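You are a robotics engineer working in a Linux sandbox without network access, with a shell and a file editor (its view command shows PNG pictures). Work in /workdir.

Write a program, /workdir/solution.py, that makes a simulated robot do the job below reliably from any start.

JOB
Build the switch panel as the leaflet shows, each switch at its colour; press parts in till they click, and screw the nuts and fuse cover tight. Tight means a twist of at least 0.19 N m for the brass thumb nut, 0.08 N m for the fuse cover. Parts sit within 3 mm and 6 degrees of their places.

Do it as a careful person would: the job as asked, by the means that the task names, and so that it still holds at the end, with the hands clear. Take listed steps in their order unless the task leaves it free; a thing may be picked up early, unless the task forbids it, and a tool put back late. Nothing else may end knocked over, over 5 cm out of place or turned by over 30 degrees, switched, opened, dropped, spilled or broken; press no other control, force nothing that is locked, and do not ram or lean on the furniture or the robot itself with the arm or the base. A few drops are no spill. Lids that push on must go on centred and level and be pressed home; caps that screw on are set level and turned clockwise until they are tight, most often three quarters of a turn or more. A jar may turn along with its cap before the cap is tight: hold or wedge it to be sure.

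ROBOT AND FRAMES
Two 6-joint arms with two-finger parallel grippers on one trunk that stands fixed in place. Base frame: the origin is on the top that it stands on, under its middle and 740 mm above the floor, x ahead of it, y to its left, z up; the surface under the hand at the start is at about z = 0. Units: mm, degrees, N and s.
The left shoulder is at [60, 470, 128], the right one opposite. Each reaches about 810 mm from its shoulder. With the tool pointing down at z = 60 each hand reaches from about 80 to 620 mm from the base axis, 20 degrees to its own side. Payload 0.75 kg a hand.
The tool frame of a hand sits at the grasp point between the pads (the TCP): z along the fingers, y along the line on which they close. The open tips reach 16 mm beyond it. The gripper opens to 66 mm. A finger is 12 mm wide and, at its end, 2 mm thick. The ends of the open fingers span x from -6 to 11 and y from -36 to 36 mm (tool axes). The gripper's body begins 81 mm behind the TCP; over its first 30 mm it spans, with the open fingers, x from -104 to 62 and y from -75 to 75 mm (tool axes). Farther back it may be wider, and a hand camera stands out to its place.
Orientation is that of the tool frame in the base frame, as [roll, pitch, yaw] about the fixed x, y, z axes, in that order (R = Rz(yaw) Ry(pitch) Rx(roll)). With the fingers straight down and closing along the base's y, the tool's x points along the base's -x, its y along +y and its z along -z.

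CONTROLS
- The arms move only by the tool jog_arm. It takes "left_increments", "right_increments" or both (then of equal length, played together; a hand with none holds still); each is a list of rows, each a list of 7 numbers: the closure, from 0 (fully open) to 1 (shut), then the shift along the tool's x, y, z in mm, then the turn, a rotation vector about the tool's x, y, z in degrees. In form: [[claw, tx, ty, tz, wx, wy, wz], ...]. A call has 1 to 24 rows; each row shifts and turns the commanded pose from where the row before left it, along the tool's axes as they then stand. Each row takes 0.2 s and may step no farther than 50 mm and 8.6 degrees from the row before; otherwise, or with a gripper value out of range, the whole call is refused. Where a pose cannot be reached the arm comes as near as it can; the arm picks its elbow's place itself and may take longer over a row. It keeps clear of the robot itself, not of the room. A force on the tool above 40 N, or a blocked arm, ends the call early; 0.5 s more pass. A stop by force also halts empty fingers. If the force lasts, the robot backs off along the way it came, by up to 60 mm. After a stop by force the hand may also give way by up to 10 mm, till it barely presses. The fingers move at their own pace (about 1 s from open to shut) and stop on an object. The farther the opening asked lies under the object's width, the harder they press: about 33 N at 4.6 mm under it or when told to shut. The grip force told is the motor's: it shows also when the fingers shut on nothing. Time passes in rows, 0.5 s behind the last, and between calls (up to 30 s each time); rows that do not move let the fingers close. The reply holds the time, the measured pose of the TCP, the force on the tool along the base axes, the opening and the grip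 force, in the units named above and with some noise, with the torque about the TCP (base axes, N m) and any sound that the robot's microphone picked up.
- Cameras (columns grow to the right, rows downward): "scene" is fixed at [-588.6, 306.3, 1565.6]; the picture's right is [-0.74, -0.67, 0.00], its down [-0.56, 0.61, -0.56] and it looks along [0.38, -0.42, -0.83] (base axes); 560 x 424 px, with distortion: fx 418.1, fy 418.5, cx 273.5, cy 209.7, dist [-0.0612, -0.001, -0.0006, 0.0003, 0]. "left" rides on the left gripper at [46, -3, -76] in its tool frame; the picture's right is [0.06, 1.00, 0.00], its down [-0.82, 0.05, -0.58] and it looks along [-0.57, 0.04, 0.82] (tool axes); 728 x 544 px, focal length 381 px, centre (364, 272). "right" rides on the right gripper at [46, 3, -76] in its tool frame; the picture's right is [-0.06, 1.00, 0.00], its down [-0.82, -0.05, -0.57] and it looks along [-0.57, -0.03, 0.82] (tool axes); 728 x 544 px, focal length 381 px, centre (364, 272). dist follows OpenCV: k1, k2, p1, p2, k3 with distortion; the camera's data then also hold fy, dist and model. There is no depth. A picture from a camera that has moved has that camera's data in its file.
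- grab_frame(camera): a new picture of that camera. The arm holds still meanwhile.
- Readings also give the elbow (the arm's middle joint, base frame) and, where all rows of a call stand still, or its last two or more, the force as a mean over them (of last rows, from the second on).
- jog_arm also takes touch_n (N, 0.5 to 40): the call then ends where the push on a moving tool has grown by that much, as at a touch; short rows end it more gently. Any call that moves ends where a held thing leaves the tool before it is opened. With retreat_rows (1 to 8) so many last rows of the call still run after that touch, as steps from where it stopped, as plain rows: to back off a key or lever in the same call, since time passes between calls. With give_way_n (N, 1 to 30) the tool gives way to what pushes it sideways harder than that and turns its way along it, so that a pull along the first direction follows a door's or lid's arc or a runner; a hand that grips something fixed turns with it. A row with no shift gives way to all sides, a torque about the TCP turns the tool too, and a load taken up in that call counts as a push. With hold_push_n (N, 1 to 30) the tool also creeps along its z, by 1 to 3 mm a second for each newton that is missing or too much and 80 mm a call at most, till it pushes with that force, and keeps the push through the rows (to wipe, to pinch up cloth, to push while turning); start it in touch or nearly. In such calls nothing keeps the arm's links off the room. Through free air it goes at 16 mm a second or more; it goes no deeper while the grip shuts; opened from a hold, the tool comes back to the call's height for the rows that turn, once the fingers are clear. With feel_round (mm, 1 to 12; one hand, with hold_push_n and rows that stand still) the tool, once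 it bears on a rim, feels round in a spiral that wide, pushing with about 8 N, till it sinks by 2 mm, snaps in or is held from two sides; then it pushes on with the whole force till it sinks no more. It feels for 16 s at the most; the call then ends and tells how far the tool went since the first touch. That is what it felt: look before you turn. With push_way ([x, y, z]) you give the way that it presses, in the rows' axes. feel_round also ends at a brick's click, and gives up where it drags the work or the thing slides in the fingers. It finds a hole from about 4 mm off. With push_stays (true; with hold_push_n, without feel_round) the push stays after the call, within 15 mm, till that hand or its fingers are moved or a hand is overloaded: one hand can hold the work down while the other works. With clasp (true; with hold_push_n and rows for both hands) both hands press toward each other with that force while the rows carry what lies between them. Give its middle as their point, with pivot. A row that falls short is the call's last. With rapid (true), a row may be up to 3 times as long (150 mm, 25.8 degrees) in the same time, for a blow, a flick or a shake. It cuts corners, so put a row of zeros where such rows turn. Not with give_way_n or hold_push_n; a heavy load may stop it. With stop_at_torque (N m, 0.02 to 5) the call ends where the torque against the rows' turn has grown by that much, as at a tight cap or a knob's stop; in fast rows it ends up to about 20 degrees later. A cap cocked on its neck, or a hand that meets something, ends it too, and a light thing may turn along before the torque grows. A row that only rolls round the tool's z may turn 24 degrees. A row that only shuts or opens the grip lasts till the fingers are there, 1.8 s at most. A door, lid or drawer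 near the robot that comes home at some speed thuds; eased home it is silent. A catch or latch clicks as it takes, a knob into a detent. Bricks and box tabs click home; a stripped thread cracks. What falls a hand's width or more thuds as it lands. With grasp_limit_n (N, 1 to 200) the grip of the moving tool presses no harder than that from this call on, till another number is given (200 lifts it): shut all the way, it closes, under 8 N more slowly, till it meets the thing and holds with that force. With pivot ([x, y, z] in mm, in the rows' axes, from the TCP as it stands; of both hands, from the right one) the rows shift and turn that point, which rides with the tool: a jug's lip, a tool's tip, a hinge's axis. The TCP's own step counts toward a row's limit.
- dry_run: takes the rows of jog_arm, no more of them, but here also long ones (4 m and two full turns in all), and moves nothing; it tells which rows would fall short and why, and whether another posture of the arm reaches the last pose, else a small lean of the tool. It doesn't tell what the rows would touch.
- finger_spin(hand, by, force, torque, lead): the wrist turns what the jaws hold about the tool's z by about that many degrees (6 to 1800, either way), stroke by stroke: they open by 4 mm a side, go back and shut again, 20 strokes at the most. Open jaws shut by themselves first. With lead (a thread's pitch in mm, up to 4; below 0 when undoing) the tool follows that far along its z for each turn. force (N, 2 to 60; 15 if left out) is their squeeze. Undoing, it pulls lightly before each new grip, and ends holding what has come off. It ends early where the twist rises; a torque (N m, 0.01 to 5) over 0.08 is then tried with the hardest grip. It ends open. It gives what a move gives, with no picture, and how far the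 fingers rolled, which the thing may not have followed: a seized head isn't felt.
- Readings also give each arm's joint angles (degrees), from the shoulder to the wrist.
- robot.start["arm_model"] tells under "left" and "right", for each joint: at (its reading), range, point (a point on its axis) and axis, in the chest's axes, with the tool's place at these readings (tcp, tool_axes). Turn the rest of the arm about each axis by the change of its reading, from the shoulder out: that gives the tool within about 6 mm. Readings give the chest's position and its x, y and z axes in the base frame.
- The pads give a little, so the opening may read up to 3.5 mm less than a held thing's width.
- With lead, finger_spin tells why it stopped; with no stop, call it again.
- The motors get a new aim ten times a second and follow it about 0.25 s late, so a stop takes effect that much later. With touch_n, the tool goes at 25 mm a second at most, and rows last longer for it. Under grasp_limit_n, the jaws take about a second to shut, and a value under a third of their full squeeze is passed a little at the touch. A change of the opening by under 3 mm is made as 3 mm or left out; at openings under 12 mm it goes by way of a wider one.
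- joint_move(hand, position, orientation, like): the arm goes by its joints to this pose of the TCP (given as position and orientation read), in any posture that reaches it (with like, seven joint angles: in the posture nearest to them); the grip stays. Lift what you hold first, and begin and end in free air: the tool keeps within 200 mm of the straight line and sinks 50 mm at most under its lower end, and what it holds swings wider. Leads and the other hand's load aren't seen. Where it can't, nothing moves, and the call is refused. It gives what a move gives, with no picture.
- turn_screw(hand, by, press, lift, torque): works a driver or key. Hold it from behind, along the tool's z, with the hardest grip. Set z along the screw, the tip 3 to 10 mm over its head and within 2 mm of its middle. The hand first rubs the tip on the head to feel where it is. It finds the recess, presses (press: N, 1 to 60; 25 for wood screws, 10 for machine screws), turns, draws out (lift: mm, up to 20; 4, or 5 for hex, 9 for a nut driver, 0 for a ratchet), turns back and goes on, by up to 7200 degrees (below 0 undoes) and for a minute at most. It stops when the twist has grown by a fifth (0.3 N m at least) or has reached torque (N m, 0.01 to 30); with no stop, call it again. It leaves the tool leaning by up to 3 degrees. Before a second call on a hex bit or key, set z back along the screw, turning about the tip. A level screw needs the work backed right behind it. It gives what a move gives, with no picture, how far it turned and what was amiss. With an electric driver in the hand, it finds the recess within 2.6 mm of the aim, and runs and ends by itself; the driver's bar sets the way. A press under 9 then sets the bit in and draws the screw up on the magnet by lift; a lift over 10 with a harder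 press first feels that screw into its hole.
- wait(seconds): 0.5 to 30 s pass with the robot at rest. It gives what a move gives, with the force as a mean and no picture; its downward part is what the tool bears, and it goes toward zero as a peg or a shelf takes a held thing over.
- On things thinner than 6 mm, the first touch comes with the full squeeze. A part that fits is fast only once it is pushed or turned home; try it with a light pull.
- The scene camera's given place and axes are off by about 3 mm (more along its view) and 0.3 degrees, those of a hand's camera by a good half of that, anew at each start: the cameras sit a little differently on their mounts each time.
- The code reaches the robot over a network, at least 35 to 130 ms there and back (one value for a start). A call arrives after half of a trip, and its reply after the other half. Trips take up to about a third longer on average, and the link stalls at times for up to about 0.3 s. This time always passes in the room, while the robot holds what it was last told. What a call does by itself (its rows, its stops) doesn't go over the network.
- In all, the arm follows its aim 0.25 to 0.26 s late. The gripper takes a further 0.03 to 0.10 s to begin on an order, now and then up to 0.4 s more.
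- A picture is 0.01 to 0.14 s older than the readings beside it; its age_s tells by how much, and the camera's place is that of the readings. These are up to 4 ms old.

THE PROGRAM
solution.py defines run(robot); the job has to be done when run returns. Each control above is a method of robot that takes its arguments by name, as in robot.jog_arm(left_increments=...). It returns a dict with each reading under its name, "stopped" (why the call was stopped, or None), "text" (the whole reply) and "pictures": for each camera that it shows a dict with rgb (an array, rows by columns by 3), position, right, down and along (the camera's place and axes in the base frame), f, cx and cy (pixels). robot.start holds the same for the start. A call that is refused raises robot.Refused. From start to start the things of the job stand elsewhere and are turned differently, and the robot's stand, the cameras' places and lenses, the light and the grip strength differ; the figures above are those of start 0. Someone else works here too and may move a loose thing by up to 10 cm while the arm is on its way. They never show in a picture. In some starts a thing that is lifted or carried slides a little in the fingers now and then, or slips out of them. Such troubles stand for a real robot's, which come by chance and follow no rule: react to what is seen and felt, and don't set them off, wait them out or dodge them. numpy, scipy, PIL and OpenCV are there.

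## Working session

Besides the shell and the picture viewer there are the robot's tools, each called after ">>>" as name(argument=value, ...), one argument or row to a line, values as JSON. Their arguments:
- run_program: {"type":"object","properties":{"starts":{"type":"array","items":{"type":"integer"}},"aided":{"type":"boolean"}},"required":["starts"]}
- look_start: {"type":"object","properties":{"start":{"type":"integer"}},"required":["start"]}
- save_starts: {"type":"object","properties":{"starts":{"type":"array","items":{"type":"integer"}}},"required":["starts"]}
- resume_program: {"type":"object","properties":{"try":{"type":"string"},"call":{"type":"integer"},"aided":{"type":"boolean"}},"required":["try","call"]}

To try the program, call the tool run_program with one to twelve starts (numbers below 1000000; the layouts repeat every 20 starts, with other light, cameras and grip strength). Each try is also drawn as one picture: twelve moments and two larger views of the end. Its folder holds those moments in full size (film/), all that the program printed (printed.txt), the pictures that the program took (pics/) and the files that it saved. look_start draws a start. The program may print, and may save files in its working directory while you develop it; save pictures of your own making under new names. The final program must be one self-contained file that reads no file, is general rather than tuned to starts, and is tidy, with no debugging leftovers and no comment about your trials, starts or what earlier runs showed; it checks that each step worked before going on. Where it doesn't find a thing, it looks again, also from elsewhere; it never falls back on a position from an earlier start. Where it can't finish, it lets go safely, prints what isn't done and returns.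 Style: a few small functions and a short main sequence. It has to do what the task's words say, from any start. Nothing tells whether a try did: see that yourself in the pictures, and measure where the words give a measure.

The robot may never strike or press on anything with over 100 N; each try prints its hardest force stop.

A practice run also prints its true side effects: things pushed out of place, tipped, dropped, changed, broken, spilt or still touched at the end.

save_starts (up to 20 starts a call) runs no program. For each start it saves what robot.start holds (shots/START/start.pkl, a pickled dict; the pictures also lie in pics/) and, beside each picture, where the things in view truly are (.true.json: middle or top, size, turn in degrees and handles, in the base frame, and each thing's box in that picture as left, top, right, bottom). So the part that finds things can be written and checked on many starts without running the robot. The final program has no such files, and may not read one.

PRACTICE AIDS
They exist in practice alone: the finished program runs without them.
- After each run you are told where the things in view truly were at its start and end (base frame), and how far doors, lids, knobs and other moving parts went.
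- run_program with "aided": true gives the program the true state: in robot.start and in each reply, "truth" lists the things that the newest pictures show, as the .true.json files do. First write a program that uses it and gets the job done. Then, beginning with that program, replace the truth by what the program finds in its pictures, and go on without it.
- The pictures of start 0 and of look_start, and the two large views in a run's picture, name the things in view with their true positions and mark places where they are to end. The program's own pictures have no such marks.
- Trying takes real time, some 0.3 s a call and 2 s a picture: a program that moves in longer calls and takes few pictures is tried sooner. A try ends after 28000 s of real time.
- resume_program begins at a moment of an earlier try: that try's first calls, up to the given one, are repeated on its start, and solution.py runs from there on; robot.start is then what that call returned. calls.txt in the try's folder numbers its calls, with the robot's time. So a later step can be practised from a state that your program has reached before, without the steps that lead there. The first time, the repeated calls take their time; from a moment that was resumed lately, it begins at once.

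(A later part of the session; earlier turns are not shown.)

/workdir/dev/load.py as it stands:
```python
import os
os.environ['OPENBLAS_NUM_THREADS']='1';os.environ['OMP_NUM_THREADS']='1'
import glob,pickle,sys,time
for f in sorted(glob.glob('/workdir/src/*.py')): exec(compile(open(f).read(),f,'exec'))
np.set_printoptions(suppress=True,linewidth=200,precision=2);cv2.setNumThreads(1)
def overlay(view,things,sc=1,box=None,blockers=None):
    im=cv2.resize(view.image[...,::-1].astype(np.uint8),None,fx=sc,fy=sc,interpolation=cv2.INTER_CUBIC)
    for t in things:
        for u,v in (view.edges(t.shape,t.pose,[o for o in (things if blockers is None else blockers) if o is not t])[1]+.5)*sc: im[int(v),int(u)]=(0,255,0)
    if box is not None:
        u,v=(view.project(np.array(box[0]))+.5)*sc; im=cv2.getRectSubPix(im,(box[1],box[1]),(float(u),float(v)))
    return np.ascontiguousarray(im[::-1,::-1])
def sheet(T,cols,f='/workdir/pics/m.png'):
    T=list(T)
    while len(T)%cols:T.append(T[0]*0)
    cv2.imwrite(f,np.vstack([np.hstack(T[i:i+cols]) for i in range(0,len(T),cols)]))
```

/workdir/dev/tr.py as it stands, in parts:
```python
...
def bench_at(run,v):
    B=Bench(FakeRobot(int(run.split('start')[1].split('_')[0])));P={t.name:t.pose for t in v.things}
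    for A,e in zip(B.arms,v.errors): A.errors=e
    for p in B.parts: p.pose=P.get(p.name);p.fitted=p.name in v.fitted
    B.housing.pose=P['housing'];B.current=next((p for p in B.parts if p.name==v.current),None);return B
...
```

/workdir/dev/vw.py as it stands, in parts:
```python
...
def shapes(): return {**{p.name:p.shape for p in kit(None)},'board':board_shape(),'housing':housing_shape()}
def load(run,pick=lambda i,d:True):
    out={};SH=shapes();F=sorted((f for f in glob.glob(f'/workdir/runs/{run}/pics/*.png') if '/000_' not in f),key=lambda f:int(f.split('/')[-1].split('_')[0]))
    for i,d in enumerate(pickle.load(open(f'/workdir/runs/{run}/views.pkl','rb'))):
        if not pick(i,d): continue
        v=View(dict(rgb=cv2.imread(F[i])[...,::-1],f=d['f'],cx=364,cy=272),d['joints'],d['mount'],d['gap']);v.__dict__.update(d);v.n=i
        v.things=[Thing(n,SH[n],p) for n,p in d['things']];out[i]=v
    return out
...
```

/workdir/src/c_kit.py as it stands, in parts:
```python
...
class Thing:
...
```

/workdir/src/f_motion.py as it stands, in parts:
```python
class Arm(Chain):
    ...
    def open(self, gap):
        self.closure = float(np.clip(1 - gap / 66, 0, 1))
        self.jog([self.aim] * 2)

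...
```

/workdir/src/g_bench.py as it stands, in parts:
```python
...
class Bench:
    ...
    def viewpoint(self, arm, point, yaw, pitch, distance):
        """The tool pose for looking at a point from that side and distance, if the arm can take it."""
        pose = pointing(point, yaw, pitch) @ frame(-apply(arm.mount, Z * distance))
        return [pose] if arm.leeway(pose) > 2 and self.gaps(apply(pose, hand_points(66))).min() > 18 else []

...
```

```bash
cd /workdir; cat src/h_*.py src/i_*.py
```

```text
# ---------------------------------------------------------------- finding parts

SURE = 12


def known_pixels(bench, view, margin, extra=()):
    """The pixels that show a known thing, other than the bare board."""
    return view.cover([hull for thing in bench.things() for hull in thing.hulls()][1:] + list(extra), margin)


def clutter(bench, views):
    """The places on the board and the table where the views show something unknown, the clearest first."""
    xs, ys = np.arange(-290, 240, 2), np.arange(-480, 481, 2)
    cells = grid(xs, ys, (10,)).reshape(len(xs), len(ys), 3)
    cells[..., 2] += BOARD_TOP * (abs(cells[..., :2]) < BOARD_HALF).all(-1)
    rim = Shape().rect(0, 0, *2 * BOARD_HALF, 0).edges[::10, :3]
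    fixtures = [np.array([a, b, a + Z * BOARD_TOP, b + Z * BOARD_TOP]) for a, b in zip(rim, np.roll(rim, 1, 0))]
    fixtures += [hull.clip(None, (1e3, 1e3, 130)) for hull in bench.stands().hulls()]
    total, weight = 0, 0.3
    for view in views:
        free, pixels = view.free & ~known_pixels(bench, view, 5, fixtures), view.pixel(view.project(cells))
        tensor = view.gradients()
        xx, yy, xy = (cv2.GaussianBlur(layer[pixels], (0, 0), 5) for layer in tensor * (tensor[0] + tensor[1]) * free)
        seen = cv2.GaussianBlur(np.float32(free[pixels]), (0, 0), 5) + 1e-3
        cornered = np.sqrt(np.maximum(xx + yy - np.hypot(xx - yy, 2 * xy), 0) / seen)
        share = seen * unit(view.camera[:3, 3] - cells)[..., 2] ** 4
        total, weight = total + share * cornered, weight + share
    heat, places = total / weight * ((cells[..., 0] < 165) | (abs(cells[..., 1]) > 300)), []
    while heat.max() > 0.2 and len(places) < 16:
        places.append(cells.reshape(-1, 3)[heat.argmax()])
        heat[norm(cells - places[-1]) < 32] = 0
    return places


def ledges(bench, point):
    """Places near a point where a part could lie on top of other things."""
    places = []
    for x, y in point[:2] + grid((-36, 0, 36), (-36, 0, 36)):
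        boxes = [hull for thing in bench.things() for hull in thing.hulls() if len(hull) == 8][1:]
        tops = {round(box[:, 2].max()) for box in boxes
                if (box.min(0)[:2] - 12 < (x, y)).all() and (box.max(0)[:2] + 12 > (x, y)).all()}
        places += [np.array([x, y, top + 10]) for top in sorted(tops)[-3:]]
    return places


def resting_axes(part, place):
    """The ways a part may rest there, in groups: upright, on its head, on its side, leaning over the board's edge."""
    def spun(axes, span):
        return [rot(Z * yaw) @ axes for yaw in range(0, span, 15)]

    upright = spun(np.eye(3), 1 if part.round else 180)
    groups = [upright, [rot(X * 180) @ axes for axes in upright], spun(rot(X * 90), 360)]
    if not part.round:
        groups.append(spun(rot(Y * 90), 360))
    tilts = [tilt for tilt in range(20, 341, 10) if abs(tilt - 180) > 15] if part.round else (15, 29, 43)
    for outward in (X, -X, Y, -Y):
        if abs(place @ outward - abs(outward[:2]) @ BOARD_HALF - 10) < 35:
            groups.append([rot(np.cross(Z, outward) * tilt) @ axes for tilt in tilts for axes in upright])
    return groups


def tone_of(thing, views):
    _, green, blue = np.vstack([view.image[view.cover(thing.hulls()) & view.free] for view in views]).T + 10
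    return "warm" if np.percentile(green / blue, 75) > 1.45 else "light" if np.percentile(green, 75) > 135 else "dark"


def fit_part(bench, part, views, pose, level, bar=0.35):
    """The part fitted to the views from this pose on, kept level or not: (how sure that is, pose)."""
    freedom = spread((3, 3, 1), (0.1, 0.1, 8)) if level else spread((3, 3, 2), 6)
    fit = Fit(views, [part.at(pose)], apply(pose, part.middle), freedom, bench.things(part), (3, 2, 1.2, 1))
    pose = fit.motion @ pose
    worth = (fit.quality - bar) * fit.count * (fit.quality > bar + 0.08) * (1.15 if level else 1)
    if worth > 0 and part.tone and tone_of(part.at(pose), views) != part.tone:
        worth *= 0.5
    unlikely = not level and pose[2, 2] > 0.99 if part.round else pose[2, 2] < 0.5
    return worth * (0.7 if unlikely else 1), pose


class Spot:
    """A place where something may lie, in the views that show it best."""

    def __init__(self, bench, views, place):
        self.bench, self.place, self.zooms = bench, place, []
        around, on_ledge = place + grid((-15, 0, 15), (-15, 0, 15), (4,)), place[2] > BOARD_TOP + 12
        steps = np.arange(-24, 25, 1.5)
        self.shifts = grid(steps, steps, (place[2] - 10,) if on_ledge else (0, BOARD_TOP))
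        worth = [view.shows(around, bench.things()).mean() ** 2 / norm(view.camera[:3, 3] - place) for view in views]
        self.views = [views[i] for i in np.argsort(worth)[::-1][:4] if worth[i] > 0.3 * max(worth)]
        for view in self.views:
            zoom = view.zoomed(place)
            zoom.free &= on_ledge | ~known_pixels(bench, zoom, 2)
            windows = np.lib.stride_tricks.sliding_window_view(zoom.edge_map(2), (81, 81), (1, 2))
            zoom.free[:] = True
            self.zooms.append((zoom, windows[..., ::2, ::2]))

    def slide(self, part, axes):
        """Where the part, turned like this, best matches the edges of the views: (score, pose)."""
        pose = frame(self.place - axes @ part.middle, axes)
        shifts = self.shifts - Z * apply(pose, part.corners)[:, 2].min()
        score = np.zeros(len(shifts))
        for zoom, windows in self.zooms:
            _, uv, normals = zoom.edges(part.shape, pose, spacing=4)
            column, row = (uv - 39.5).astype(int).clip(0, windows.shape[1] - 1).T
            moves = (zoom.project(self.place + shifts) - zoom.project(self.place)) / 2 + 20
            sums = windows[direction_index(normals), row, column].sum(0)
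            score += cv2.remap(sums, np.float32(moves[None]), None, cv2.INTER_LINEAR)[0]
        return score.max(), shifted(pose, shifts[score.argmax()])

    def match(self, part):
        """The pose in which the part best explains what is seen here: (how sure that is, pose)."""
        guesses = [pose for group in resting_axes(part, self.place)
                   for _, pose in sorted((self.slide(part, axes) for axes in group), key=first)[-3:]]
        return max((fit_part(self.bench, part, self.views, pose, abs(pose[2, 2]) > 0.999) for pose in guesses), key=first)


def is_gone(bench, part, views):
    """Whether the views show the part's place, and the part is not there."""
    fit = Fit(views, [part], part.centre, spread(1.5, 2), bench.things(), (2, 1.2))
    return fit.count > 50 and fit.quality < 0.3


def find_parts(bench, views, places=()):
    """Forget the loose parts that are not where they were, then find the missing ones that the views show."""
    for part in bench.parts:
        if part.pose is not None and not part.fitted and part is not bench.fascia and is_gone(bench, part, views):
            part.pose = None
    missing, matches = [part for part in bench.parts if part.pose is None], []
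    for place in [*clutter(bench, views), *places]:
        spot = Spot(bench, views, place)
        matches += [(*spot.match(kind), shape) for shape, kind in {part.shape: part for part in missing}.items()]
    for worth, pose, shape in sorted(matches, key=first, reverse=True):
        takers = [part for part in missing if part.shape is shape and part.pose is None]
        if takers and worth > SURE and bench.vacant(takers[0], pose):
            takers[0].pose = pose


def look_around(bench, part, more=0):
    """Look at a part closely from several sides; where it is gone, seek it in these views."""
    centre, expected = part.centre, part.pose
    views = bench.close_views(part, more + (2 if expected[2, 2] > 0.99 else 3))
    level = nudged(expected, np.r_[0, 0, 0, rotvec(swing(expected[:3, 2], Z * np.sign(expected[2, 2])))])
    matches = [fit_part(bench, part, views, shifted(level, -Z * drop), True) for drop in (0, 2, 4)]
    matches.append(fit_part(bench, part, views, expected, False))
    if part is bench.fascia:
        fits = [wide_fit(view, [part], centre, spread((35, 25, 12), (12, 20, 15)), bench.things()) for view in views]
        matches += [fit_part(bench, part, views, fit.motion @ expected, False) for fit in fits]
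    elif centre[2] < BOARD_TOP + 20 and bench.vacant(part, expected):
        part.pose = None
        matches.append(Spot(bench, views, np.r_[centre[:2], BOARD_TOP + 3]).match(part))
    worth, pose = max(matches, key=first)
    if worth < SURE:
        worth, pose = fit_part(bench, part, views, expected, expected[2, 2] > 0.99, bar=0.26)
    part.pose = pose
    if worth > SURE and not is_gone(bench, part, views[-1:]):
        return True
    if part is not bench.fascia:
        part.pose = None
        find_parts(bench, views, ledges(bench, centre))
    return False


def locate(bench, part):
    """Make sure of the part's pose, surveying the whole table again if need be."""
    last_seen, surveys = part.pose, bench.surveys
    for attempt in range(5):
        if part.pose is None and bench.surveys < surveys + 3:
            find_parts(bench, bench.survey())
            part.pose = last_seen if part.pose is None else part.pose
        if part.pose is not None and look_around(bench, part, min(attempt, 2)):
            return
    raise Stuck(f"the {part.name} is not to be seen")


def colour_order(bench, views, points):
    """Which of three points is the red, the green and the blue one."""
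    colours = [np.log(10 + np.median([view.image[view.pixel(view.project(point))] for view in views
                                      if view.shows(point[None] + Z, bench.things())[0]], 0)) for point in points]
    return max(itertools.permutations(range(3)), key=lambda order: np.trace(np.take(colours, order, 0)))


def take_stock(bench):
    """Find all parts, pair each switch with the hole of its colour and each nut with the nearer stud."""
    views = []
    while bench.surveys < 3 and any(part.pose is None for part in bench.parts):
        views += bench.survey()
        find_parts(bench, views)
    switches, nuts = ([part for part in bench.parts if kind in part.name] for kind in ("switch", "nut"))
    if any(switch.pose is None for switch in switches):
        raise Stuck("a switch is not to be seen")
    poses = [switch.pose for switch in switches]
    caps = colour_order(bench, views, [apply(pose, Z * 25) for pose in poses])
    labels = colour_order(bench, views, apply(bench.fascia.pose, grid((20,), SWITCH_HOLES, (6,))))
    for switch, cap, label in zip(switches, caps, labels):
        switch.pose, switch.offset[1, 3] = poses[cap], SWITCH_HOLES[label]
    if all(nut.pose is not None for nut in nuts) and nuts[0].centre[1] < nuts[1].centre[1]:
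        nuts[0].pose, nuts[1].pose = nuts[1].pose, nuts[0].pose


# ---------------------------------------------------------------- choosing a grip

PAD = np.array([3.0, 0, 11])
TIP = np.array([3.0, 0, 16])
DETOUR = 15


class Grip:
    """One way for an arm to hold a part: the tool at this yaw and pitch in the part's frame."""

    def __init__(self, arm, part, yaw, pitch):
        self.arm, self.part, self.pitch, self.width = arm, part, pitch, part.size[0 if yaw % 180 else 1]
        corner = 5 * (abs(np.cos(np.radians(pitch))) + abs(np.sin(np.radians(pitch))))
        height = part.grip + corner if abs(pitch) < 105 else part.corners[:, 2].max() - 2 - corner
        aside = np.sign(pitch) * max(corner + 1 - self.width / 2, 0) * (abs(pitch) > 25)
        self.pose = pointing(rot(Z * yaw) @ (aside, 0, height), yaw, pitch) @ frame(-PAD)
        self.uppermost = frame(axes=rot(Z * (180 * (pitch > 0) - yaw)))

    def opening(self, room):
        return min(self.width + room, 66)

    def strain(self, bench, pose, room):
        return bench.strain(self.arm, pose @ self.pose, self.opening(room), self.part)

    def tries(self):
        """How often a grip like this one has been tried where the part still lies."""
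        tool = self.part.pose @ self.pose
        return sum(norm(twist_between(tool, tried)) < 18 for tried in self.part.tried_grips)


def possible_grips(bench, part):
    """The best ways to take the part where it lies, for each arm and pitch, with their strain."""
    found = []
    for arm, pitch in itertools.product(bench.arms, range(-170, 181, 10)):
        grips = [Grip(arm, part, yaw, pitch) for yaw in range(0, 360, 15 if part.round else 90)]
        strains = [grip.strain(bench, part.pose, 12) + 4 * grip.tries() for grip in grips]
        found += sorted(zip(strains, grips), key=first)[:1 if part.round else 4]
    return sorted((pair for pair in found if pair[0] < np.inf), key=first)


def turned(pose, turns):
    return [nudged(pose, np.r_[0, 0, 0, 0, 0, turn]) for turn in turns]


def best_move(bench, grips, goals_for, lift=0):
    """The grip and the goal that strain least together: (strain, grip, goal)."""
    best = np.inf, None, None
    for taking, grip in grips:
        for goal in goals_for(grip) if taking < best[0] else ():
            best = min(best, (taking + grip.strain(bench, shifted(goal, Z * lift), 7), grip, goal), key=first)
    return best


def seating_move(bench, part, grips):
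    across = X if part is bench.fascia else Y
    grips = [(strain + (grip.pitch / 15) ** 2, grip) for strain, grip in grips
             if (part.round or abs(grip.pose[:3, 1] @ across) > 0.9) and abs(grip.pitch) <= part.lean]
    turns = range(0, 360, 15) if part.round else (0,) if part is bench.fascia else (0, 180)
    return best_move(bench, sorted(grips, key=first), lambda grip: turned(part.seat, turns), 6)


def free_spots(bench, part, teams):
    """Places on the board that an arm of each team reaches, the roomiest first."""
    around = np.array([rot(Z * turn) @ (radius, 0, z) for turn in range(0, 360, 30)
                       for radius, z in ((12, 19), (30, 19), (45, 30), (65, 48), (90, 65))])
    spots = [spot for spot in grid(range(-130, 125, 15), range(-300, 301, 20), (0,))
             if all(any(arm.reaches(spot) for arm in team) for team in teams)
             and bench.vacant(part, frame(spot + Z * BOARD_TOP))]
    spots.sort(key=lambda spot: np.exp(-np.delete(bench.gaps(around + spot, part), 0).clip(-4) / 6).sum()
               + (norm(spot - part.seat[:3, 3]) + norm(spot - part.centre) + abs(spot[0])) / 3000)
    apart = []
    for spot in spots:
        if all(norm(spot - other) > 35 for other in apart):
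            apart.append(spot)
    return apart[:10]


def on_board(part, pose):
    return shifted(pose, Z * (BOARD_TOP - apply(pose, part.corners)[:, 2].min()))


def staging_move(bench, part, grips, tilt):
    """A move that leaves the part on a free place of the board, at this tilt and fit for the next move."""
    arms, moves = {grip.arm for _, grip in grips}, []
    next_arms = arms if tilt else [arm for arm in bench.arms if arm.reaches(part.seat[:3, 3])] or bench.arms
    next_grips = [Grip(arm, part, yaw, sign * max(tilt - 50, 0)) for arm in next_arms for yaw, sign in ((0, -1), (180, 1))]
    for spot in free_spots(bench, part, (arms, next_arms)):
        goals = [goal for goal in turned(frame(spot, rot(Y * tilt)), range(0, 360, 15))
                 if any(grip.strain(bench, on_board(part, goal), 16) < np.inf for grip in next_grips)]
        moves.append(best_move(bench, grips, lambda grip: [
            on_board(part, goal @ grip.uppermost if tilt else goal) for goal in goals]))
        if sum(move[0] < np.inf for move in moves) == 3:
            break
    return min(moves, key=first, default=(np.inf, None, None))


def choose_move(bench, part):
    """How to take the part, and where to: its seat if that can well be done, else a place on the way."""
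    grips = possible_grips(bench, part)
    direct, grip, goal = seating_move(bench, part, grips)
    for tilt in (0, 90, 180) if direct == np.inf else (0,) if direct > DETOUR else ():
        strain, *move = staging_move(bench, part, grips, tilt)
        if strain + DETOUR < direct:
            return *move, False
    if not grip:
        raise Trouble("there is no way to take it")
    return grip, goal, True
```

```bash
cd /workdir; cat src/j_*.py; cat dev/dbg.py; cat dev/tr.py dev/t_la.py
```

```text
# ---------------------------------------------------------------- moving parts

def check_grip(arm, width):
    if abs(arm.gap + 1.2 - width) > min(4, width / 2):
        raise Trouble(f"the {arm.side} hand does not hold it")


def clear_way(tool):
    """The most upright direction in which the fingers slide off what they hold."""
    return unit(Z - tool[:3, 1] * tool[2, 1])


def pick(bench, grip):
    """Come down on the part, checking on the way that it is still there, and lift it."""
    arm, part = grip.arm, grip.part
    tool = part.pose @ grip.pose
    up = clear_way(tool)
    part.tried_grips.append(tool)
    bench.travel(arm, shifted(tool, up * 50))
    arm.open(grip.opening(12))
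    for height in (22, 0):
        fit = Fit([bench.look(arm)], [part], part.centre, spread((2, 2, 0.2), (0.1, 0.1, 3)), bench.things())
        if fit.quality < 0.3 or norm(fit.twist[:3]) > 4:
            raise Trouble("it has moved")
        part.pose = fit.motion @ part.pose
        tool = part.pose @ grip.pose
        arm.move(shifted(tool, up * height), 10)
        if arm.load < 14:
            arm.settle(shifted(tool, up * height), 0.7)
        if arm.load > 14 or norm(arm.pose[:3, 3] - tool[:3, 3] - up * height) > 4.5:
            raise Trouble("the hand does not get at it")
    arm.open(0)
    check_grip(arm, grip.width)
    arm.held, arm.hold, arm.width = part, inv(arm.pose) @ part.pose, grip.width
    arm.hold[1, 3] -= apply(arm.hold, part.middle)[1]
    arm.move(shifted(tool, up * 40), 10)


def sight_load(arm, views):
    """Measure how the held part sits in the fingers; behind it, the views show different things."""
    check_grip(arm, arm.width)
    load, views = [arm.held.at(arm.hold)], [copy.copy(view) for view in views]
    for view in views:
        view.camera, view.free = nudged(arm.mount, arm.errors[12:]), view.between_fingers
    firm, sliding = spread((1, 0.5, 1), (0.5, 1.5, 0.5)), spread((1.5, 0.5, 4), (1, 6, 1))
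    near = Fit(views, load, PAD, firm)
    slid = max((Fit(views, load, PAD, sliding, (), (2, 1.2), wide_fit(view, load, PAD, sliding, ()).twist)
                for view in views), key=lambda fit: fit.evidence)
    fit = slid if slid.evidence > 1.15 * near.evidence + 5 and slid.quality > near.quality else near
    arm.hold = fit.motion @ arm.hold
    return norm(fit.twist[:3]) + norm(fit.twist[3:]) / 3


def sight_panel(bench, arm, view):
    """Measure where the panel stands in its jig, and where on it the held part's host is."""
    panel, host = [bench.housing] + [part for part in bench.parts if part.fitted], arm.held.host
    for things, play in ((panel, 1), ([host], 0.2 * (host is not bench.housing) + 0.001)):
        freedom = spread((play, play, 0.001), (0.001, 0.001, 0.4 * play))
        fit = Fit([view], things, host.pose[:3, 3], freedom, panel + [arm.held.at(arm.pose @ arm.hold)])
        for thing in things:
            thing.pose = fit.motion @ thing.pose if fit.quality > 0.4 else thing.pose


def lower(arm, tool):
    """Lower the tool toward a pose until it rests on something. Gives the height that is left."""
    height = arm.pose[2, 3] - tool[2, 3]
    while True:
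        height -= 3
        arm.move(shifted(tool, Z * height), 1.5, free=False)
        left = arm.pose[2, 3] - tool[2, 3]
        if (left > height + 1.5 and arm.load > 4) or left > height + 9 or left < -4:
            return left


def feel(arm, tool, left, wiggle):
    """Bear lightly on a rim and circle ever wider until the held part sinks in."""
    base = arm.bear(shifted(tool, Z * left), 4)
    for radius in (1, 2, 3, 4):
        turn = np.linspace(0, 2 * np.pi, 18)
        steps = np.c_[np.cos(turn), np.sin(turn), wiggle * np.sin(3 * turn)] * (radius + turn[:, None] / 6.3 - 0.5)
        arm.jog([base + arm.wrist_step(step) for step in steps])
        if arm.pose[2, 3] - tool[2, 3] < left - 1.5:
            return True
    return False


def release(arm):
    """Let go where the part rests, and lift the open hand clear."""
    arm.ease_to(arm.joints)
    if arm.held:
        arm.held.pose, arm.held = arm.pose @ arm.hold, None
    arm.open(arm.gap + 8)
    arm.move(shifted(arm.pose, clear_way(arm.pose) * max(25, 75 - arm.pose[2, 3] + TIP[2])), 10)
    arm.open(66)


def set_down(bench, arm, goal):
    bench.travel(arm, shifted(goal, Z * 25) @ inv(arm.hold))
    sight_load(arm, [bench.look(arm)])
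    tool = goal @ inv(arm.hold)
    arm.settle(shifted(tool, Z * 18), 0.6)
    arm.move(shifted(tool, Z * 6), 4)
    lower(arm, tool)
    release(arm)


def line_up(bench, arm, turn, height):
    """Hold the part exactly over its seat at that height, and give the tool's pose with the part seated."""
    part, views = arm.held, []
    for above in (21, 12, 2, 12, 2):
        arm.settle(shifted(part.seat @ turn, Z * (height + above)) @ inv(arm.hold), 1 + above / 12)
        views.append(bench.look(arm))
        if views[1:]:
            change = sight_load(arm, views[-2:])
            sight_panel(bench, arm, views[-1])
            if above == 2 and change < 1.5:
                break
    tool = part.seat @ turn @ inv(arm.hold)
    arm.settle(shifted(tool, Z * height), 0.4)
    return tool


def insert(bench, arm, goal):
    """Bring the held part into its seat, feeling for the way where it catches, and leave it there."""
    part = arm.held
    turn, in_bay = inv(part.seat) @ goal, part.host is bench.housing and part.offset[2, 3] < 10
    height = (32 if in_bay else part.entry) + 3
    bench.travel(arm, shifted(goal, Z * (height + 21)) @ inv(arm.hold))
    for attempt in range(3):
        tool = line_up(bench, arm, turn, height)
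        for _ in range(3):
            left = lower(arm, tool)
            if left < part.started + 0.7 * attempt * in_bay:
                return release(arm)
            if not feel(arm, tool, left, 0 if part.round else 0.4):
                break
        arm.move(shifted(arm.pose, Z * (height + 5 - left)), 5)
    raise Trouble("it does not go in")


def recover(bench):
    """After a mishap: put back what is still held, and get the hand clear."""
    arm = bench.busy
    if arm is None:
        return
    if arm.held and arm.gap > arm.width / 2 and "left the tool" not in arm.reply["text"]:
        with contextlib.suppress(Trouble):
            arm.move(shifted(arm.pose, Z * 40), 8)
            return set_down(bench, arm, arm.held.pose)
    with contextlib.suppress(Trouble):
        release(arm)


# ---------------------------------------------------------------- fastening

WRIST_FRICTION = 0.07


def best_stance(bench, part, poses, gap):
    """The arm and the tool pose among these that strain least."""
    strain, arm, pose = min(((bench.strain(arm, pose, gap, part) + 2 * (arm is not bench.busy), arm, pose)
                             for arm in bench.arms for pose in poses), key=first)
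    if strain == np.inf:
        raise Trouble("its seat is out of reach")
    return arm, pose


def press(bench, part):
    """Press on the part with the fingertips, harder and harder until it clicks if it is of that kind."""
    gap, height = part.pressed
    poses = [part.pose @ pointing(Z * height, yaw, pitch) @ frame(-TIP)
             for yaw in range(0, 360, 30 if part.round else 90) for pitch in (0, -10, 10, -20, 20, -30)]
    arm, tool = best_stance(bench, part, poses, gap)
    bench.travel(arm, shifted(tool, Z * max(25, 92 - tool[2, 3])))
    arm.open(gap)
    arm.settle(shifted(tool, Z * max(8, 92 - tool[2, 3])), 0.7)
    arm.settle(shifted(tool, Z * 6), 0.7)
    clicks = arm.clicks
    lower(arm, tool)
    for force in range(8, 45 if part.snaps else 9, 4):
        if arm.clicks == clicks and arm.load < 33:
            arm.ease_to(arm.bear(shifted(tool, Z * (arm.pose[2, 3] - tool[2, 3])), force))
    part.fast |= not part.snaps
    release(arm)


def regrip(arm, part, spin):
    """Take a fresh grip on a screwed part, with the wrist turned to this angle and its axis on the thread's."""
    arm.open(part.size[0] + 11)
    joints = arm.joints_for(part.seat @ pointing(Z * (part.grip + 2 + TIP[2])))
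    joints[5] = spin * arm.sign
    arm.jog(arm.spun((joints[5] - arm.joints[5]) * arm.sign, 22))
    arm.settle(arm.tool_at(joints), 0.6)
    arm.open(0)
    check_grip(arm, part.size[0])


def tighten(arm, torque):
    """Turn on in small steps until the twist is well above the torque asked, or the fingers slip above it."""
    twists, peak, step = [], 0, 15 * torque
    for _ in range(int(60 / step)):
        arm.jog(arm.spun(step, 1.5))
        twists.append(arm.twist - WRIST_FRICTION)
        peak = max(peak, sum(twists[-4:]) / 4)
        if sum(twists[-3:]) / 3 > torque + 0.06 or peak > max(torque, twists[-1] + 0.08):
            return True
    return peak > torque


def screw(bench, part):
    """Turn the part clockwise, stroke by stroke, until it is tight."""
    poses = [part.seat @ pointing(Z * (part.grip + 2 + TIP[2]), yaw) for yaw in range(0, 360, 30)]
    arm, tool = best_stance(bench, part, poses, part.size[0] + 11)
    bench.travel(arm, shifted(tool, Z * 30))
    for _ in range(12):
        regrip(arm, part, -160)
        if not arm.jog(arm.spun(312, 13), stop_at_torque=0.08) or arm.twist > WRIST_FRICTION + 0.05:
            arm.ease_to(arm.joints)
            regrip(arm, part, -40)
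            part.fast = tighten(arm, part.torque)
            if part.fast:
                break
    release(arm)


# ---------------------------------------------------------------- the job

def advance(bench, part):
    """Look where the part is and take the next step with it."""
    locate(bench, part)
    if part.home:
        part.fitted, part.pose[2, 3] = True, part.seat[2, 3]
    elif part.proud < part.started:
        (screw if part.torque else press)(bench, part)
    else:
        part.fast = False
        grip, goal, final = choose_move(bench, part)
        pick(bench, grip)
        (insert if final else set_down)(bench, grip.arm, goal)


def install(bench, part):
    bench.current = part
    for _ in range(14):
        clicks = [arm.clicks for arm in bench.arms]
        try:
            advance(bench, part)
        except Trouble as trouble:
            print(f"{part.name}: {trouble}")
            recover(bench)
        part.fast |= part.snaps and clicks != [arm.clicks for arm in bench.arms]
        if part.fitted:
            return
    raise Stuck(f"the {part.name} could not be fitted")


def run(robot):
    bench = Bench(robot)
    try:
        for arm in bench.arms:
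            bench.park(arm)
        take_stock(bench)
        for part in bench.parts:
            install(bench, part)
        print("The panel is built.")
    except (Stuck, Trouble, robot.Refused) as trouble:
        print(f"Stopped: {trouble}. Not done:", ", ".join(part.name for part in bench.parts if not part.fitted))
    with contextlib.suppress(Trouble, robot.Refused):
        if bench.busy:
            bench.park(bench.busy)

import pickle,time,os,traceback
np.set_printoptions(suppress=True,linewidth=200,precision=1);cv2.setNumThreads(1)
def log(*a): print(*('%.2f'%x if isinstance(x,float) else x for x in a),file=open('log.txt','a'))
VIEWS=[];TAG=[''];CALLS=[0]
_note=Arm.note
def note(s,r):
    _note(s,r)
    x=[l[:110] for l in r['text'].split('\n') if not l.startswith(('left','right','chest','t:','stops so')) and 'joints allow' not in l]
    if x: log('   TEXT',r['t'],x)
Arm.note=note
class Rob:
    def __init__(s,r): s.r=r;s.truth=r.start.get('truth');s.board=None;s.see(r.start)
    def __getattr__(s,k): return getattr(s.r,k)
    def see(s,r):
        s.truth=r.get('truth')
        for t in s.truth or []:
            if t['name']=='switch panel board': s.board=np.array(t['centre'])*(1,1,0)
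    def grab_frame(s,**k): CALLS[0]+=1;r=s.r.grab_frame(**k);s.see(r);s.last=r;return r
    def jog_arm(s,**k): CALLS[0]+=1;return s.r.jog_arm(**k)
_look=Bench.look
def look(B,arm):
    q=arm.joints;v=_look(B,arm);v.n=len(VIEWS)
    VIEWS.append(dict(tag=TAG[-1],side=arm.side,camera=v.camera,mount=arm.mount,gap=arm.gap,joints=v.joints,read=q,f=v.focal,tool=arm.pose,truth=arm.robot.truth,errors=[a.errors for a in B.arms],things=[(t.name,t.pose) for t in B.things()]+([(arm.held.name,arm.pose@arm.hold)] if arm.held else []),fitted=[p.name for p in B.parts if p.fitted],current=B.current and B.current.name))
    if not v.n: log(list(arm.robot.last))
    log('    look',v.n,arm.side[0],'q %.2f n %d'%(v.fit.quality,v.fit.count),norm(v.fit.twist[:3]));return v
Bench.look=look
_cal=Chain.calibrate
def cal(s,v,*a,**k):
    f=_cal(s,v,*a,**k);v.fit=f
    if hasattr(v,'n'): VIEWS[v.n]['camera']=v.camera
    return f
Chain.calibrate=cal
def ps(P): return 'None' if P is None else '%s tilt %.0f yaw %.0f'%(P[:3,3],angle(P[:3,2],Z),np.degrees(np.arctan2(P[1,0],P[0,0])))
TN={'dimmer':'dimmer unit','LED driver':'led driver','fascia':'plywood fascia','left nut':'brass thumb nut','right nut':'brass thumb nut','knob':'dimmer knob','outlet':'round outlet',**{c+' switch':c+' snap-in switch' for c in('red','green','blue')}}
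def tru(B,p):
    R=B.arms[0].robot
    return ' '.join('TRUE %s z%s t%d'%((t['centre']-R.board)[:2],t['foot_top_z'][0],t['tilt']) for t in R.truth or [] if t['name']==TN.get(p.name,p.name) and R.board is not None)
def hook(name,after,before=None):
    f=globals()[name]
    def g(*a,**k):
        if before: before(*a)
        TAG.append(name)
        try: r=f(*a,**k)
        finally: TAG.pop()
        if after: after(r,*a)
        return r
    globals()[name]=g
def frc(a): return np.array(a.reply[a.side+'_contact_force'])
hook('advance',None,lambda B,p:log('==',p.name,'call',CALLS[0],'cpu %.0f'%time.process_time()))
hook("look_around",lambda r,B,p,*a:log('  seen',r,ps(p.pose),'proud',p.proud if p.pose is not None else 0,tru(B,p)))
hook('find_parts',lambda r,B,*a:log('  found',' | '.join(p.name+' '+ps(p.pose) for p in B.parts if not p.fitted)))
hook('choose_move',lambda r,B,p:log('  move',r[0].arm.side,'pitch',r[0].pitch,'final' if r[2] else 'STAGE',ps(r[1])))
hook('pick',lambda r,B,g:log('  picked gap',g.arm.gap,'hold',twist_between(inv(g.pose),g.arm.hold)))
H=[0]
hook('sight_load',lambda r,a,v:log('  load',r,twist_between(H[0],a.hold),'gap',a.gap),lambda a,v:H.__setitem__(0,a.hold))
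hook('line_up',lambda r,B,a,*x:log('  lined',-twist_between(a.pose,r),'host',a.held.host.pose[:3,3]))
hook('lower',lambda r,a,t:log('  lowered',-twist_between(a.pose,t),frc(a)))
hook('feel',lambda r,a,t,*x:log('  FEEL',r,-twist_between(a.pose,t),frc(a)))
hook('recover',None,lambda B:log('  RECOVER call',CALLS[0],B.busy and (B.busy.pose[:3,3],B.busy.gap,B.busy.load),traceback.format_exc().strip().split('\n')[-1],[l.split(' in ')[-1] for l in traceback.format_exc().split('\n') if 'File' in l and not l.endswith(' g')]))
for n in('press','screw','tighten','regrip','release','insert','set_down','take_stock'): hook(n,None)
_jog=Arm.jog
def jog(s,aims,**k):
    r=_jog(s,aims,**k)
    if TAG[-1]=='tighten' or k: log('    tw %.0f'%(s.joints[5]*s.sign),s.twist,s.gap,frc(s))
    elif TAG[-1]=='press' and s.load>6: log('    press',s.pose[:3,3],frc(s))
    elif norm(frc(s))>14: log('    FORCE',TAG[-2:],'call',CALLS[0],s.pose[:3,3],frc(s))
    return r
Arm.jog=jog
_run=run
def run(robot):
    try: _run(Rob(robot))
    finally: pickle.dump(VIEWS,open('views.pkl','wb'));log('END calls',CALLS[0],'cpu %.0f'%time.process_time())
__name__='x';exec(open('/workdir/dev/vw.py').read())
NAMES={'terminal block':'terminal block','dimmer unit':'dimmer','led driver':'LED driver','brass thumb nut':'left nut','dimmer knob':'knob','fuse cover':'fuse cover'}
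RUNS=sorted((r[14:] for r in glob.glob('/workdir/runs/013*')),key=lambda r:int(r.split('start')[1]))
def board(V):
    return np.array(next(t for v in V.values() for t in v.truth if t['name']=='switch panel board')['centre'])*(1,1,0)
def truths(views,b):
    T={}
    for v in views:
        for t in v.truth:
            if t['name'] in NAMES: T[(t['name'],*(np.array(t['centre'][:2])//1 if 'nut' in t['name'] else ()))]=dict(t,c=t['centre']-b,kind=NAMES[t['name']])
    return list(T.values())
def prep(run):
    V=load(run);b=board(V);S=[v for v in V.values() if v.tag=='survey']
    B=Bench(FakeRobot(int(run.split('start')[1])));f='/tmp/cam_%s.pkl'%run
    if not os.path.exists(f):
        for A in B.arms:
            W=[v for v in V.values() if v.side==A.side];A.mount=W[0].mount
            if run.endswith('28') and A.side=='right': A.mount=frame(Chain(FakeRobot(0).start,'right').reported_mount[:3,3]-(.63,4.55,.72),A.mount[:3,:3])
            print(run,A.side,np.array([A.calibrate(v,B.landmarks(),B.things()).quality for v in W]))
            for v in W: A.calibrate(v,B.landmarks(),B.things())
        pickle.dump(([v.camera for v in V.values()],[(A.errors,A.mount) for A in B.arms]),open(f,'wb'))
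    C,E=pickle.load(open(f,'rb'))
    for v,c in zip(V.values(),C): v.camera=c
    for A,e in zip(B.arms,E): A.errors,A.mount=e
    return B,V,S,b
def bench_at(run,v):
    B=Bench(FakeRobot(int(run.split('start')[1].split('_')[0])));P={t.name:t.pose for t in v.things}
    for A,e in zip(B.arms,v.errors): A.errors=e
    for p in B.parts: p.pose=P.get(p.name);p.fitted=p.name in v.fitted
    B.housing.pose=P['housing'];B.current=next((p for p in B.parts if p.name==v.current),None);return B
def groups(run,tag='look_around'):
    D=pickle.load(open(f'/workdir/runs/{run}/views.pkl','rb'));G=[]
    key=lambda i:(D[i]['tag'],D[i]['current'],str(dict(D[i]['things']).get(D[i]['current'])))
    return [list(g) for k,g in itertools.groupby(range(len(D)),key) if k[0]==tag]
# replay look_around on saved views: t_la.py RUN [first view idx ...]
exec(open('/workdir/dev/tr.py').read())
run=sys.argv[1];sel=[int(a) for a in sys.argv[2:]]
for g in groups(run):
    if sel and g[0] not in sel: continue
    V=list(load(run,lambda i,d:i in g).values());B=bench_at(run,V[0]);p=B.current
    if p is None or p.pose is None: continue
    B.close_views=lambda *a:V;before=p.pose.copy();t0=time.time()
    r=look_around(B,p)
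    print(g,p.name,r,before[:3,3],'->',None if p.pose is None else (p.pose[:3,3],round(angle(p.pose[:3,2],Z)),round(p.proud,1)),'%.1fs'%(time.time()-t0))
```

```bash
cd /workdir; ls runs | tail -15; ./lg 019_start68 | head -60; cat dev/vw.py; ls shots | tr '\n' ' '
```

```text
016_start58
017_start52
018_start48
019_start52
019_start61
019_start64
019_start65
019_start66
019_start67
019_start68
019_start70
019_start73
019_start75
019_start76
019_start79
['stopped', 'text', 'taken', 'truth', 'pictures']
 look 0 l q 0.84 n 1631 47.46
 look 1 l q 0.84 n 1791 0.90
 look 2 l q 0.88 n 1155 1.84
 look 3 l q 0.84 n 1030 1.53
 look 4 l q 0.76 n 697 0.55
 look 5 l q 0.85 n 621 0.76
 look 6 l q 0.86 n 829 0.63
 look 7 l q 0.90 n 784 0.71
 look 8 l q 0.88 n 1106 0.21
 look 9 r q 0.82 n 1488 10.66
 look 10 r q 0.76 n 1738 0.51
 look 11 r q 0.84 n 1085 1.79
 look 12 r q 0.80 n 959 0.32
 look 13 r q 0.75 n 667 0.26
 look 14 r q 0.82 n 505 0.58
 look 15 r q 0.80 n 874 0.52
 look 16 r q 0.84 n 801 0.24
 look 17 r q 0.87 n 1069 0.48
 found terminal block [-161.2 -342.7 15.1] tilt 43 yaw 41 | dimmer [125.5 228.1 14.3] tilt 0 yaw 143 | LED driver [61.1 327.2 15.6] tilt 0 yaw 10 | fascia [50. 0. 37.] tilt 0 yaw 0 | left nut [126.3 47.9 15.] tilt 0 yaw -0 | right nut [-154.1 -12.9 14.9] tilt 0 yaw 0 | red switch [-60. 215. 19.] tilt 0 yaw 0 | green switch [-60. 265. 19.] tilt 0 yaw 0 | blue switch [-60. 315. 19.] tilt 0 yaw 0 | knob [88.5 -267. 14.9] tilt 0 yaw -0 | outlet [-110. -215. 21.] tilt 0 yaw 0 | fuse [-110. -268. 19.] tilt 0 yaw 0 | fuse cover [98.4 -180.2 15.] tilt 0 yaw -0
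== terminal block call 48 cpu 59
 found terminal block None | dimmer [125.5 228.1 14.3] tilt 0 yaw 143 | LED driver [61.1 327.2 15.6] tilt 0 yaw 10 | fascia [50. 0. 37.] tilt 0 yaw 0 | left nut [126.3 47.9 15.] tilt 0 yaw -0 | right nut [-154.1 -12.9 14.9] tilt 0 yaw 0 | red switch [-60. 215. 19.] tilt 0 yaw 0 | green switch [-60. 315. 19.] tilt 0 yaw 0 | blue switch [-60. 265. 19.] tilt 0 yaw 0 | knob [88.5 -267. 14.9] tilt 0 yaw -0 | outlet [-110. -215. 21.] tilt 0 yaw 0 | fuse [-110. -268. 19.] tilt 0 yaw 0 | fuse cover [98.4 -180.2 15.] tilt 0 yaw -0
 seen False None proud 0 TRUE [-164. -342.] z-1.0 t42
 look 18 l q 0.84 n 1764 0.05
 look 19 l q 0.84 n 1628 0.25
 look 20 l q 0.88 n 1258 0.12
 look 21 l q 0.85 n 1033 0.25
 look 22 l q 0.78 n 691 0.27
 look 23 l q 0.83 n 636 0.26
 look 24 l q 0.85 n 1078 0.07
 look 25 l q 0.90 n 1140 0.21
 look 26 l q 0.90 n 1478 0.16
 look 27 r q 0.79 n 1620 0.19
 look 28 r q 0.78 n 1602 0.46
 look 29 r q 0.79 n 889 0.24
 look 30 r q 0.74 n 701 0.21
 look 31 r q 0.77 n 507 0.25
 look 32 r q 0.74 n 1098 0.03
 look 33 r q 0.84 n 1108 0.14
 look 34 r q 0.88 n 1403 0.31
 found terminal block [-161.2 -342.7 15.1] tilt 43 yaw 42 | dimmer [125.5 228.1 14.3] tilt 0 yaw 143 | LED driver [61.1 327.2 15.6] tilt 0 yaw 10 | fascia [50. 0. 37.] tilt 0 yaw 0 | left nut [126.3 47.9 15.] tilt 0 yaw -0 | right nut [-154.1 -12.9 14.9] tilt 0 yaw 0 | red switch [-60. 215. 19.] tilt 0 yaw 0 | green switch [-60. 315. 19.] tilt 0 yaw 0 | blue switch [-60. 265. 19.] tilt 0 yaw 0 | knob [88.5 -267. 14.9] tilt 0 yaw -0 | outlet [-110. -215. 21.] tilt 0 yaw 0 | fuse [-110. -268. 19.] tilt 0 yaw 0 | fuse cover [98.4 -180.2 15.] tilt 0 yaw -0
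 found terminal block None | dimmer [125.5 228.1 14.3] tilt 0 yaw 143 | LED driver [61.1 327.2 15.6] tilt 0 yaw 10 | fascia [50. 0. 37.] tilt 0 yaw 0 | left nut [126.3 47.9 15.] tilt 0 yaw -0 | right nut [-154.1 -12.9 14.9] tilt 0 yaw 0 | red switch [-60. 215. 19.] tilt 0 yaw 0 | green switch [-60. 315. 19.] tilt 0 yaw 0 | blue switch [-60. 265. 19.] tilt 0 yaw 0 | knob [88.5 -267. 14.9] tilt 0 yaw -0 | outlet [-110. -215. 21.] tilt 0 yaw 0 | fuse [-110. -268. 19.] tilt 0 yaw 0 | fuse cover [98.4 -180.2 15.] tilt 0 yaw -0
 seen False None proud 0 TRUE [-164. -342.] z-1.0 t42
 look 35 l q 0.87 n 1357 0.16
 look 36 l q 0.81 n 1631 0.19
 look 37 l q 0.89 n 1198 0.66
 look 38 l q 0.85 n 618 0.09
 look 39 l q 0.85 n 532 0.20
 look 40 l q 0.93 n 393 0.18
 look 41 l q 0.84 n 778 0.08
 look 42 l q 0.90 n 642 0.11
 look 43 l q 0.91 n 1769 0.16
 look 44 r q 0.83 n 1343 0.29
 look 45 r q 0.77 n 1548 0.31
 look 46 r q 0.86 n 1176 0.64
 look 47 r q 0.80 n 546 0.19
 look 48 r q 0.82 n 534 0.42
 look 49 r q 0.90 n 368 0.48
 look 50 r q 0.79 n 780 0.49
 look 51 r q 0.84 n 696 0.17
# usage: vw.py RUN cols scale idx[@x,y,z,size | @size] ...   (overlay of the model on saved views; idx with leading n = no overlay)
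exec(open('/workdir/dev/load.py').read())
def shapes(): return {**{p.name:p.shape for p in kit(None)},'board':board_shape(),'housing':housing_shape()}
def load(run,pick=lambda i,d:True):
    out={};SH=shapes();F=sorted((f for f in glob.glob(f'/workdir/runs/{run}/pics/*.png') if '/000_' not in f),key=lambda f:int(f.split('/')[-1].split('_')[0]))
    for i,d in enumerate(pickle.load(open(f'/workdir/runs/{run}/views.pkl','rb'))):
        if not pick(i,d): continue
        v=View(dict(rgb=cv2.imread(F[i])[...,::-1],f=d['f'],cx=364,cy=272),d['joints'],d['mount'],d['gap']);v.__dict__.update(d);v.n=i
        v.things=[Thing(n,SH[n],p) for n,p in d['things']];out[i]=v
    return out
class FakeRobot:
    def __init__(s,st): s.start=pickle.load(open(f'/workdir/shots/{st%20}/start.pkl','rb'))
def fake_bench(run,v):
    B=Bench(FakeRobot(int(run.split('start')[1])))
    for a,e in zip(B.arms,v.errors): a.errors=e
    return B
if __name__=='__main__':
    I=[int(a.split('@')[0].lstrip('n')) for a in sys.argv[4:]];V=load(sys.argv[1],lambda i,d:i in I);T=[]
    for a in sys.argv[4:]:
        i,_,b=a.partition('@');v=V[int(i.lstrip('n'))];box=None
        if b:
            b=b.split(',')
            box=([float(x) for x in b[:3]] if len(b)==4 else apply(v.tool,(0,0,15)),int(b[-1]))
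        im=overlay(v,[] if i[0]=='n' else v.things,float(sys.argv[3]),box);cv2.putText(im,i+v.tag,(3,12),0,.45,(0,255,255),1);T.append(im)
    sheet(T,int(sys.argv[2]))
0 1 10 11 12 13 14 15 16 17 18 19 2 3 4 5 6 7 8 9 
```

```bash
cd /workdir; cat dev/load.py; cat > dev/t_cov.py <<'E'
exec(open('/workdir/dev/tr.py').read())
class V: pass
run='019_start68';D=pickle.load(open(f'/workdir/runs/{run}/views.pkl','rb'))
def mk(run,i):
    D=pickle.load(open(f'/workdir/runs/{run}/views.pkl','rb'));v=V();v.__dict__.update(D[i]);SH=shapes();v.things=[Thing(n,SH[n],p) for n,p in D[i]['things']];return bench_at(run,v)
if 1:
  B=mk(run,18);print([a.foot for a in B.arms])
  for dist in (185,240,300):
    print(dist)
    for x in range(180,-260,-40):
        print('%5d'%x,' '.join('%3d'%sum(len(B.viewpoint(a,(x,y,20),yaw,pitch,dist)) for a in B.arms for yaw in range(-150,151,30) for pitch in(-10,5,20)) for y in range(440,-441,-55)))
E
time python dev/t_cov.py
```

```text
import os
os.environ['OPENBLAS_NUM_THREADS']='1';os.environ['OMP_NUM_THREADS']='1'
import glob,pickle,sys,time
for f in sorted(glob.glob('/workdir/src/*.py')): exec(compile(open(f).read(),f,'exec'))
np.set_printoptions(suppress=True,linewidth=200,precision=2);cv2.setNumThreads(1)
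def overlay(view,things,sc=1,box=None,blockers=None):
    im=cv2.resize(view.image[...,::-1].astype(np.uint8),None,fx=sc,fy=sc,interpolation=cv2.INTER_CUBIC)
    for t in things:
        for u,v in (view.edges(t.shape,t.pose,[o for o in (things if blockers is None else blockers) if o is not t])[1]+.5)*sc: im[int(v),int(u)]=(0,255,0)
    if box is not None:
        u,v=(view.project(np.array(box[0]))+.5)*sc; im=cv2.getRectSubPix(im,(box[1],box[1]),(float(u),float(v)))
    return np.ascontiguousarray(im[::-1,::-1])
def sheet(T,cols,f='/workdir/pics/m.png'):
    T=list(T)
    while len(T)%cols:T.append(T[0]*0)
    cv2.imwrite(f,np.vstack([np.hstack(T[i:i+cols]) for i in range(0,len(T),cols)]))
[array([-214.34,  463.29,    0.24]), array([-204.95, -481.81,   -0.1 ])]
185
  180   4   4   4   3   4   3   4   6   6   6   4   5   5   5   5   5   5
  140  18  18  17  18  18  17  18  18  17  16  19  19  19  19  19  19  19
  100  29  29  28  27  27  28  31  29  27  29  31  28  28  27  27  29  29
   60  32  32  30  29  30  30  32  35  38  37  31  31  32  30  30  32  31
   20  29  28  29  31  31  28  27  34  44  35  28  26  32  31  29  28  25
  -20  14  19  26  30  28  25  24  36  45  38  27  28  27  30  27  19  12
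  -60   4   4  15  27  28  29  30  39  50  44  35  28  28  27  19   6   3
 -100   0   0   3  19  27  31  34  40  48  47  40  32  29  25   5   0   0
 -140   0   0   3  14  26  31  32  32  32  36  34  30  29  21   3   0   0
 -180   0   0   0   9  28  32  23   8   7   8  25  29  27  18   3   0   0
 -220   0   0   0  10  27  29  21   6   0   2  11  26  27  18   4   0   0
240
  180  12  12  12  12  12  12  10   9   7   8  10  13  13  13  13  13  13
  140  25  25  25  24  24  23  23  19  14  18  25  24  24  24  24  25  25
  100  29  29  27  27  27  28  31  26  20  28  30  30  27  27  27  29  28
   60  29  30  29  30  31  32  31  35  34  34  32  32  31  30  29  28  29
   20  27  28  27  29  31  33  34  36  44  37  32  32  32  30  27  28  25
  -20  23  22  24  28  31  32  34  39  49  42  36  32  30  28  25  20  21
  -60  13  12  23  26  27  32  35  42  48  42  35  33  29  27  22  12  10
 -100   7   7  12  23  27  33  32  41  44  42  34  33  28  24  16   7   4
 -140   2   4  10  21  28  30  32  33  31  35  30  31  29  23  12   4   3
 -180   0   2   8  17  29  28  26  19  14  18  24  27  27  22  10   4   0
 -220   0   2   8  17  26  27  19  10   4   6  16  26  27  22  11   5   1
300
  180  21  21  21  21  21  18  11  11  11  11  12  17  20  21  21  21  21
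  140  26  26  26  25  24  23  23  12  14  12  23  23  24  25  25  26  26
  100  29  29  27  27  27  28  27  20  16  17  26  28  26  27  27  29  28
   60  28  29  29  29  28  31  27  28  20  30  28  30  29  29  29  28  28
   20  28  26  27  28  31  31  32  32  28  33  31  30  31  29  27  25  27
  -20  25  24  25  28  32  32  30  30  33  29  31  34  32  29  25  24  24
  -60  20  16  22  25  29  32  30  32  37  32  32  31  30  27  22  22  23
 -100  15  14  18  24  29  30  30  30  38  29  28  30  28  24  20  19  20
 -140  11  11  15  22  28  28  30  27  24  25  29  30  27  23  22  19  17
 -180   4  10  14  21  24  25  27  19  16  19  22  27  27  22  19  18  11
 -220   0   9  15  21  25  25  20  16   7  11  18  27  27  23  20  18  12
real	0m24.946s
user	0m24.408s
sys	0m0.153s
```

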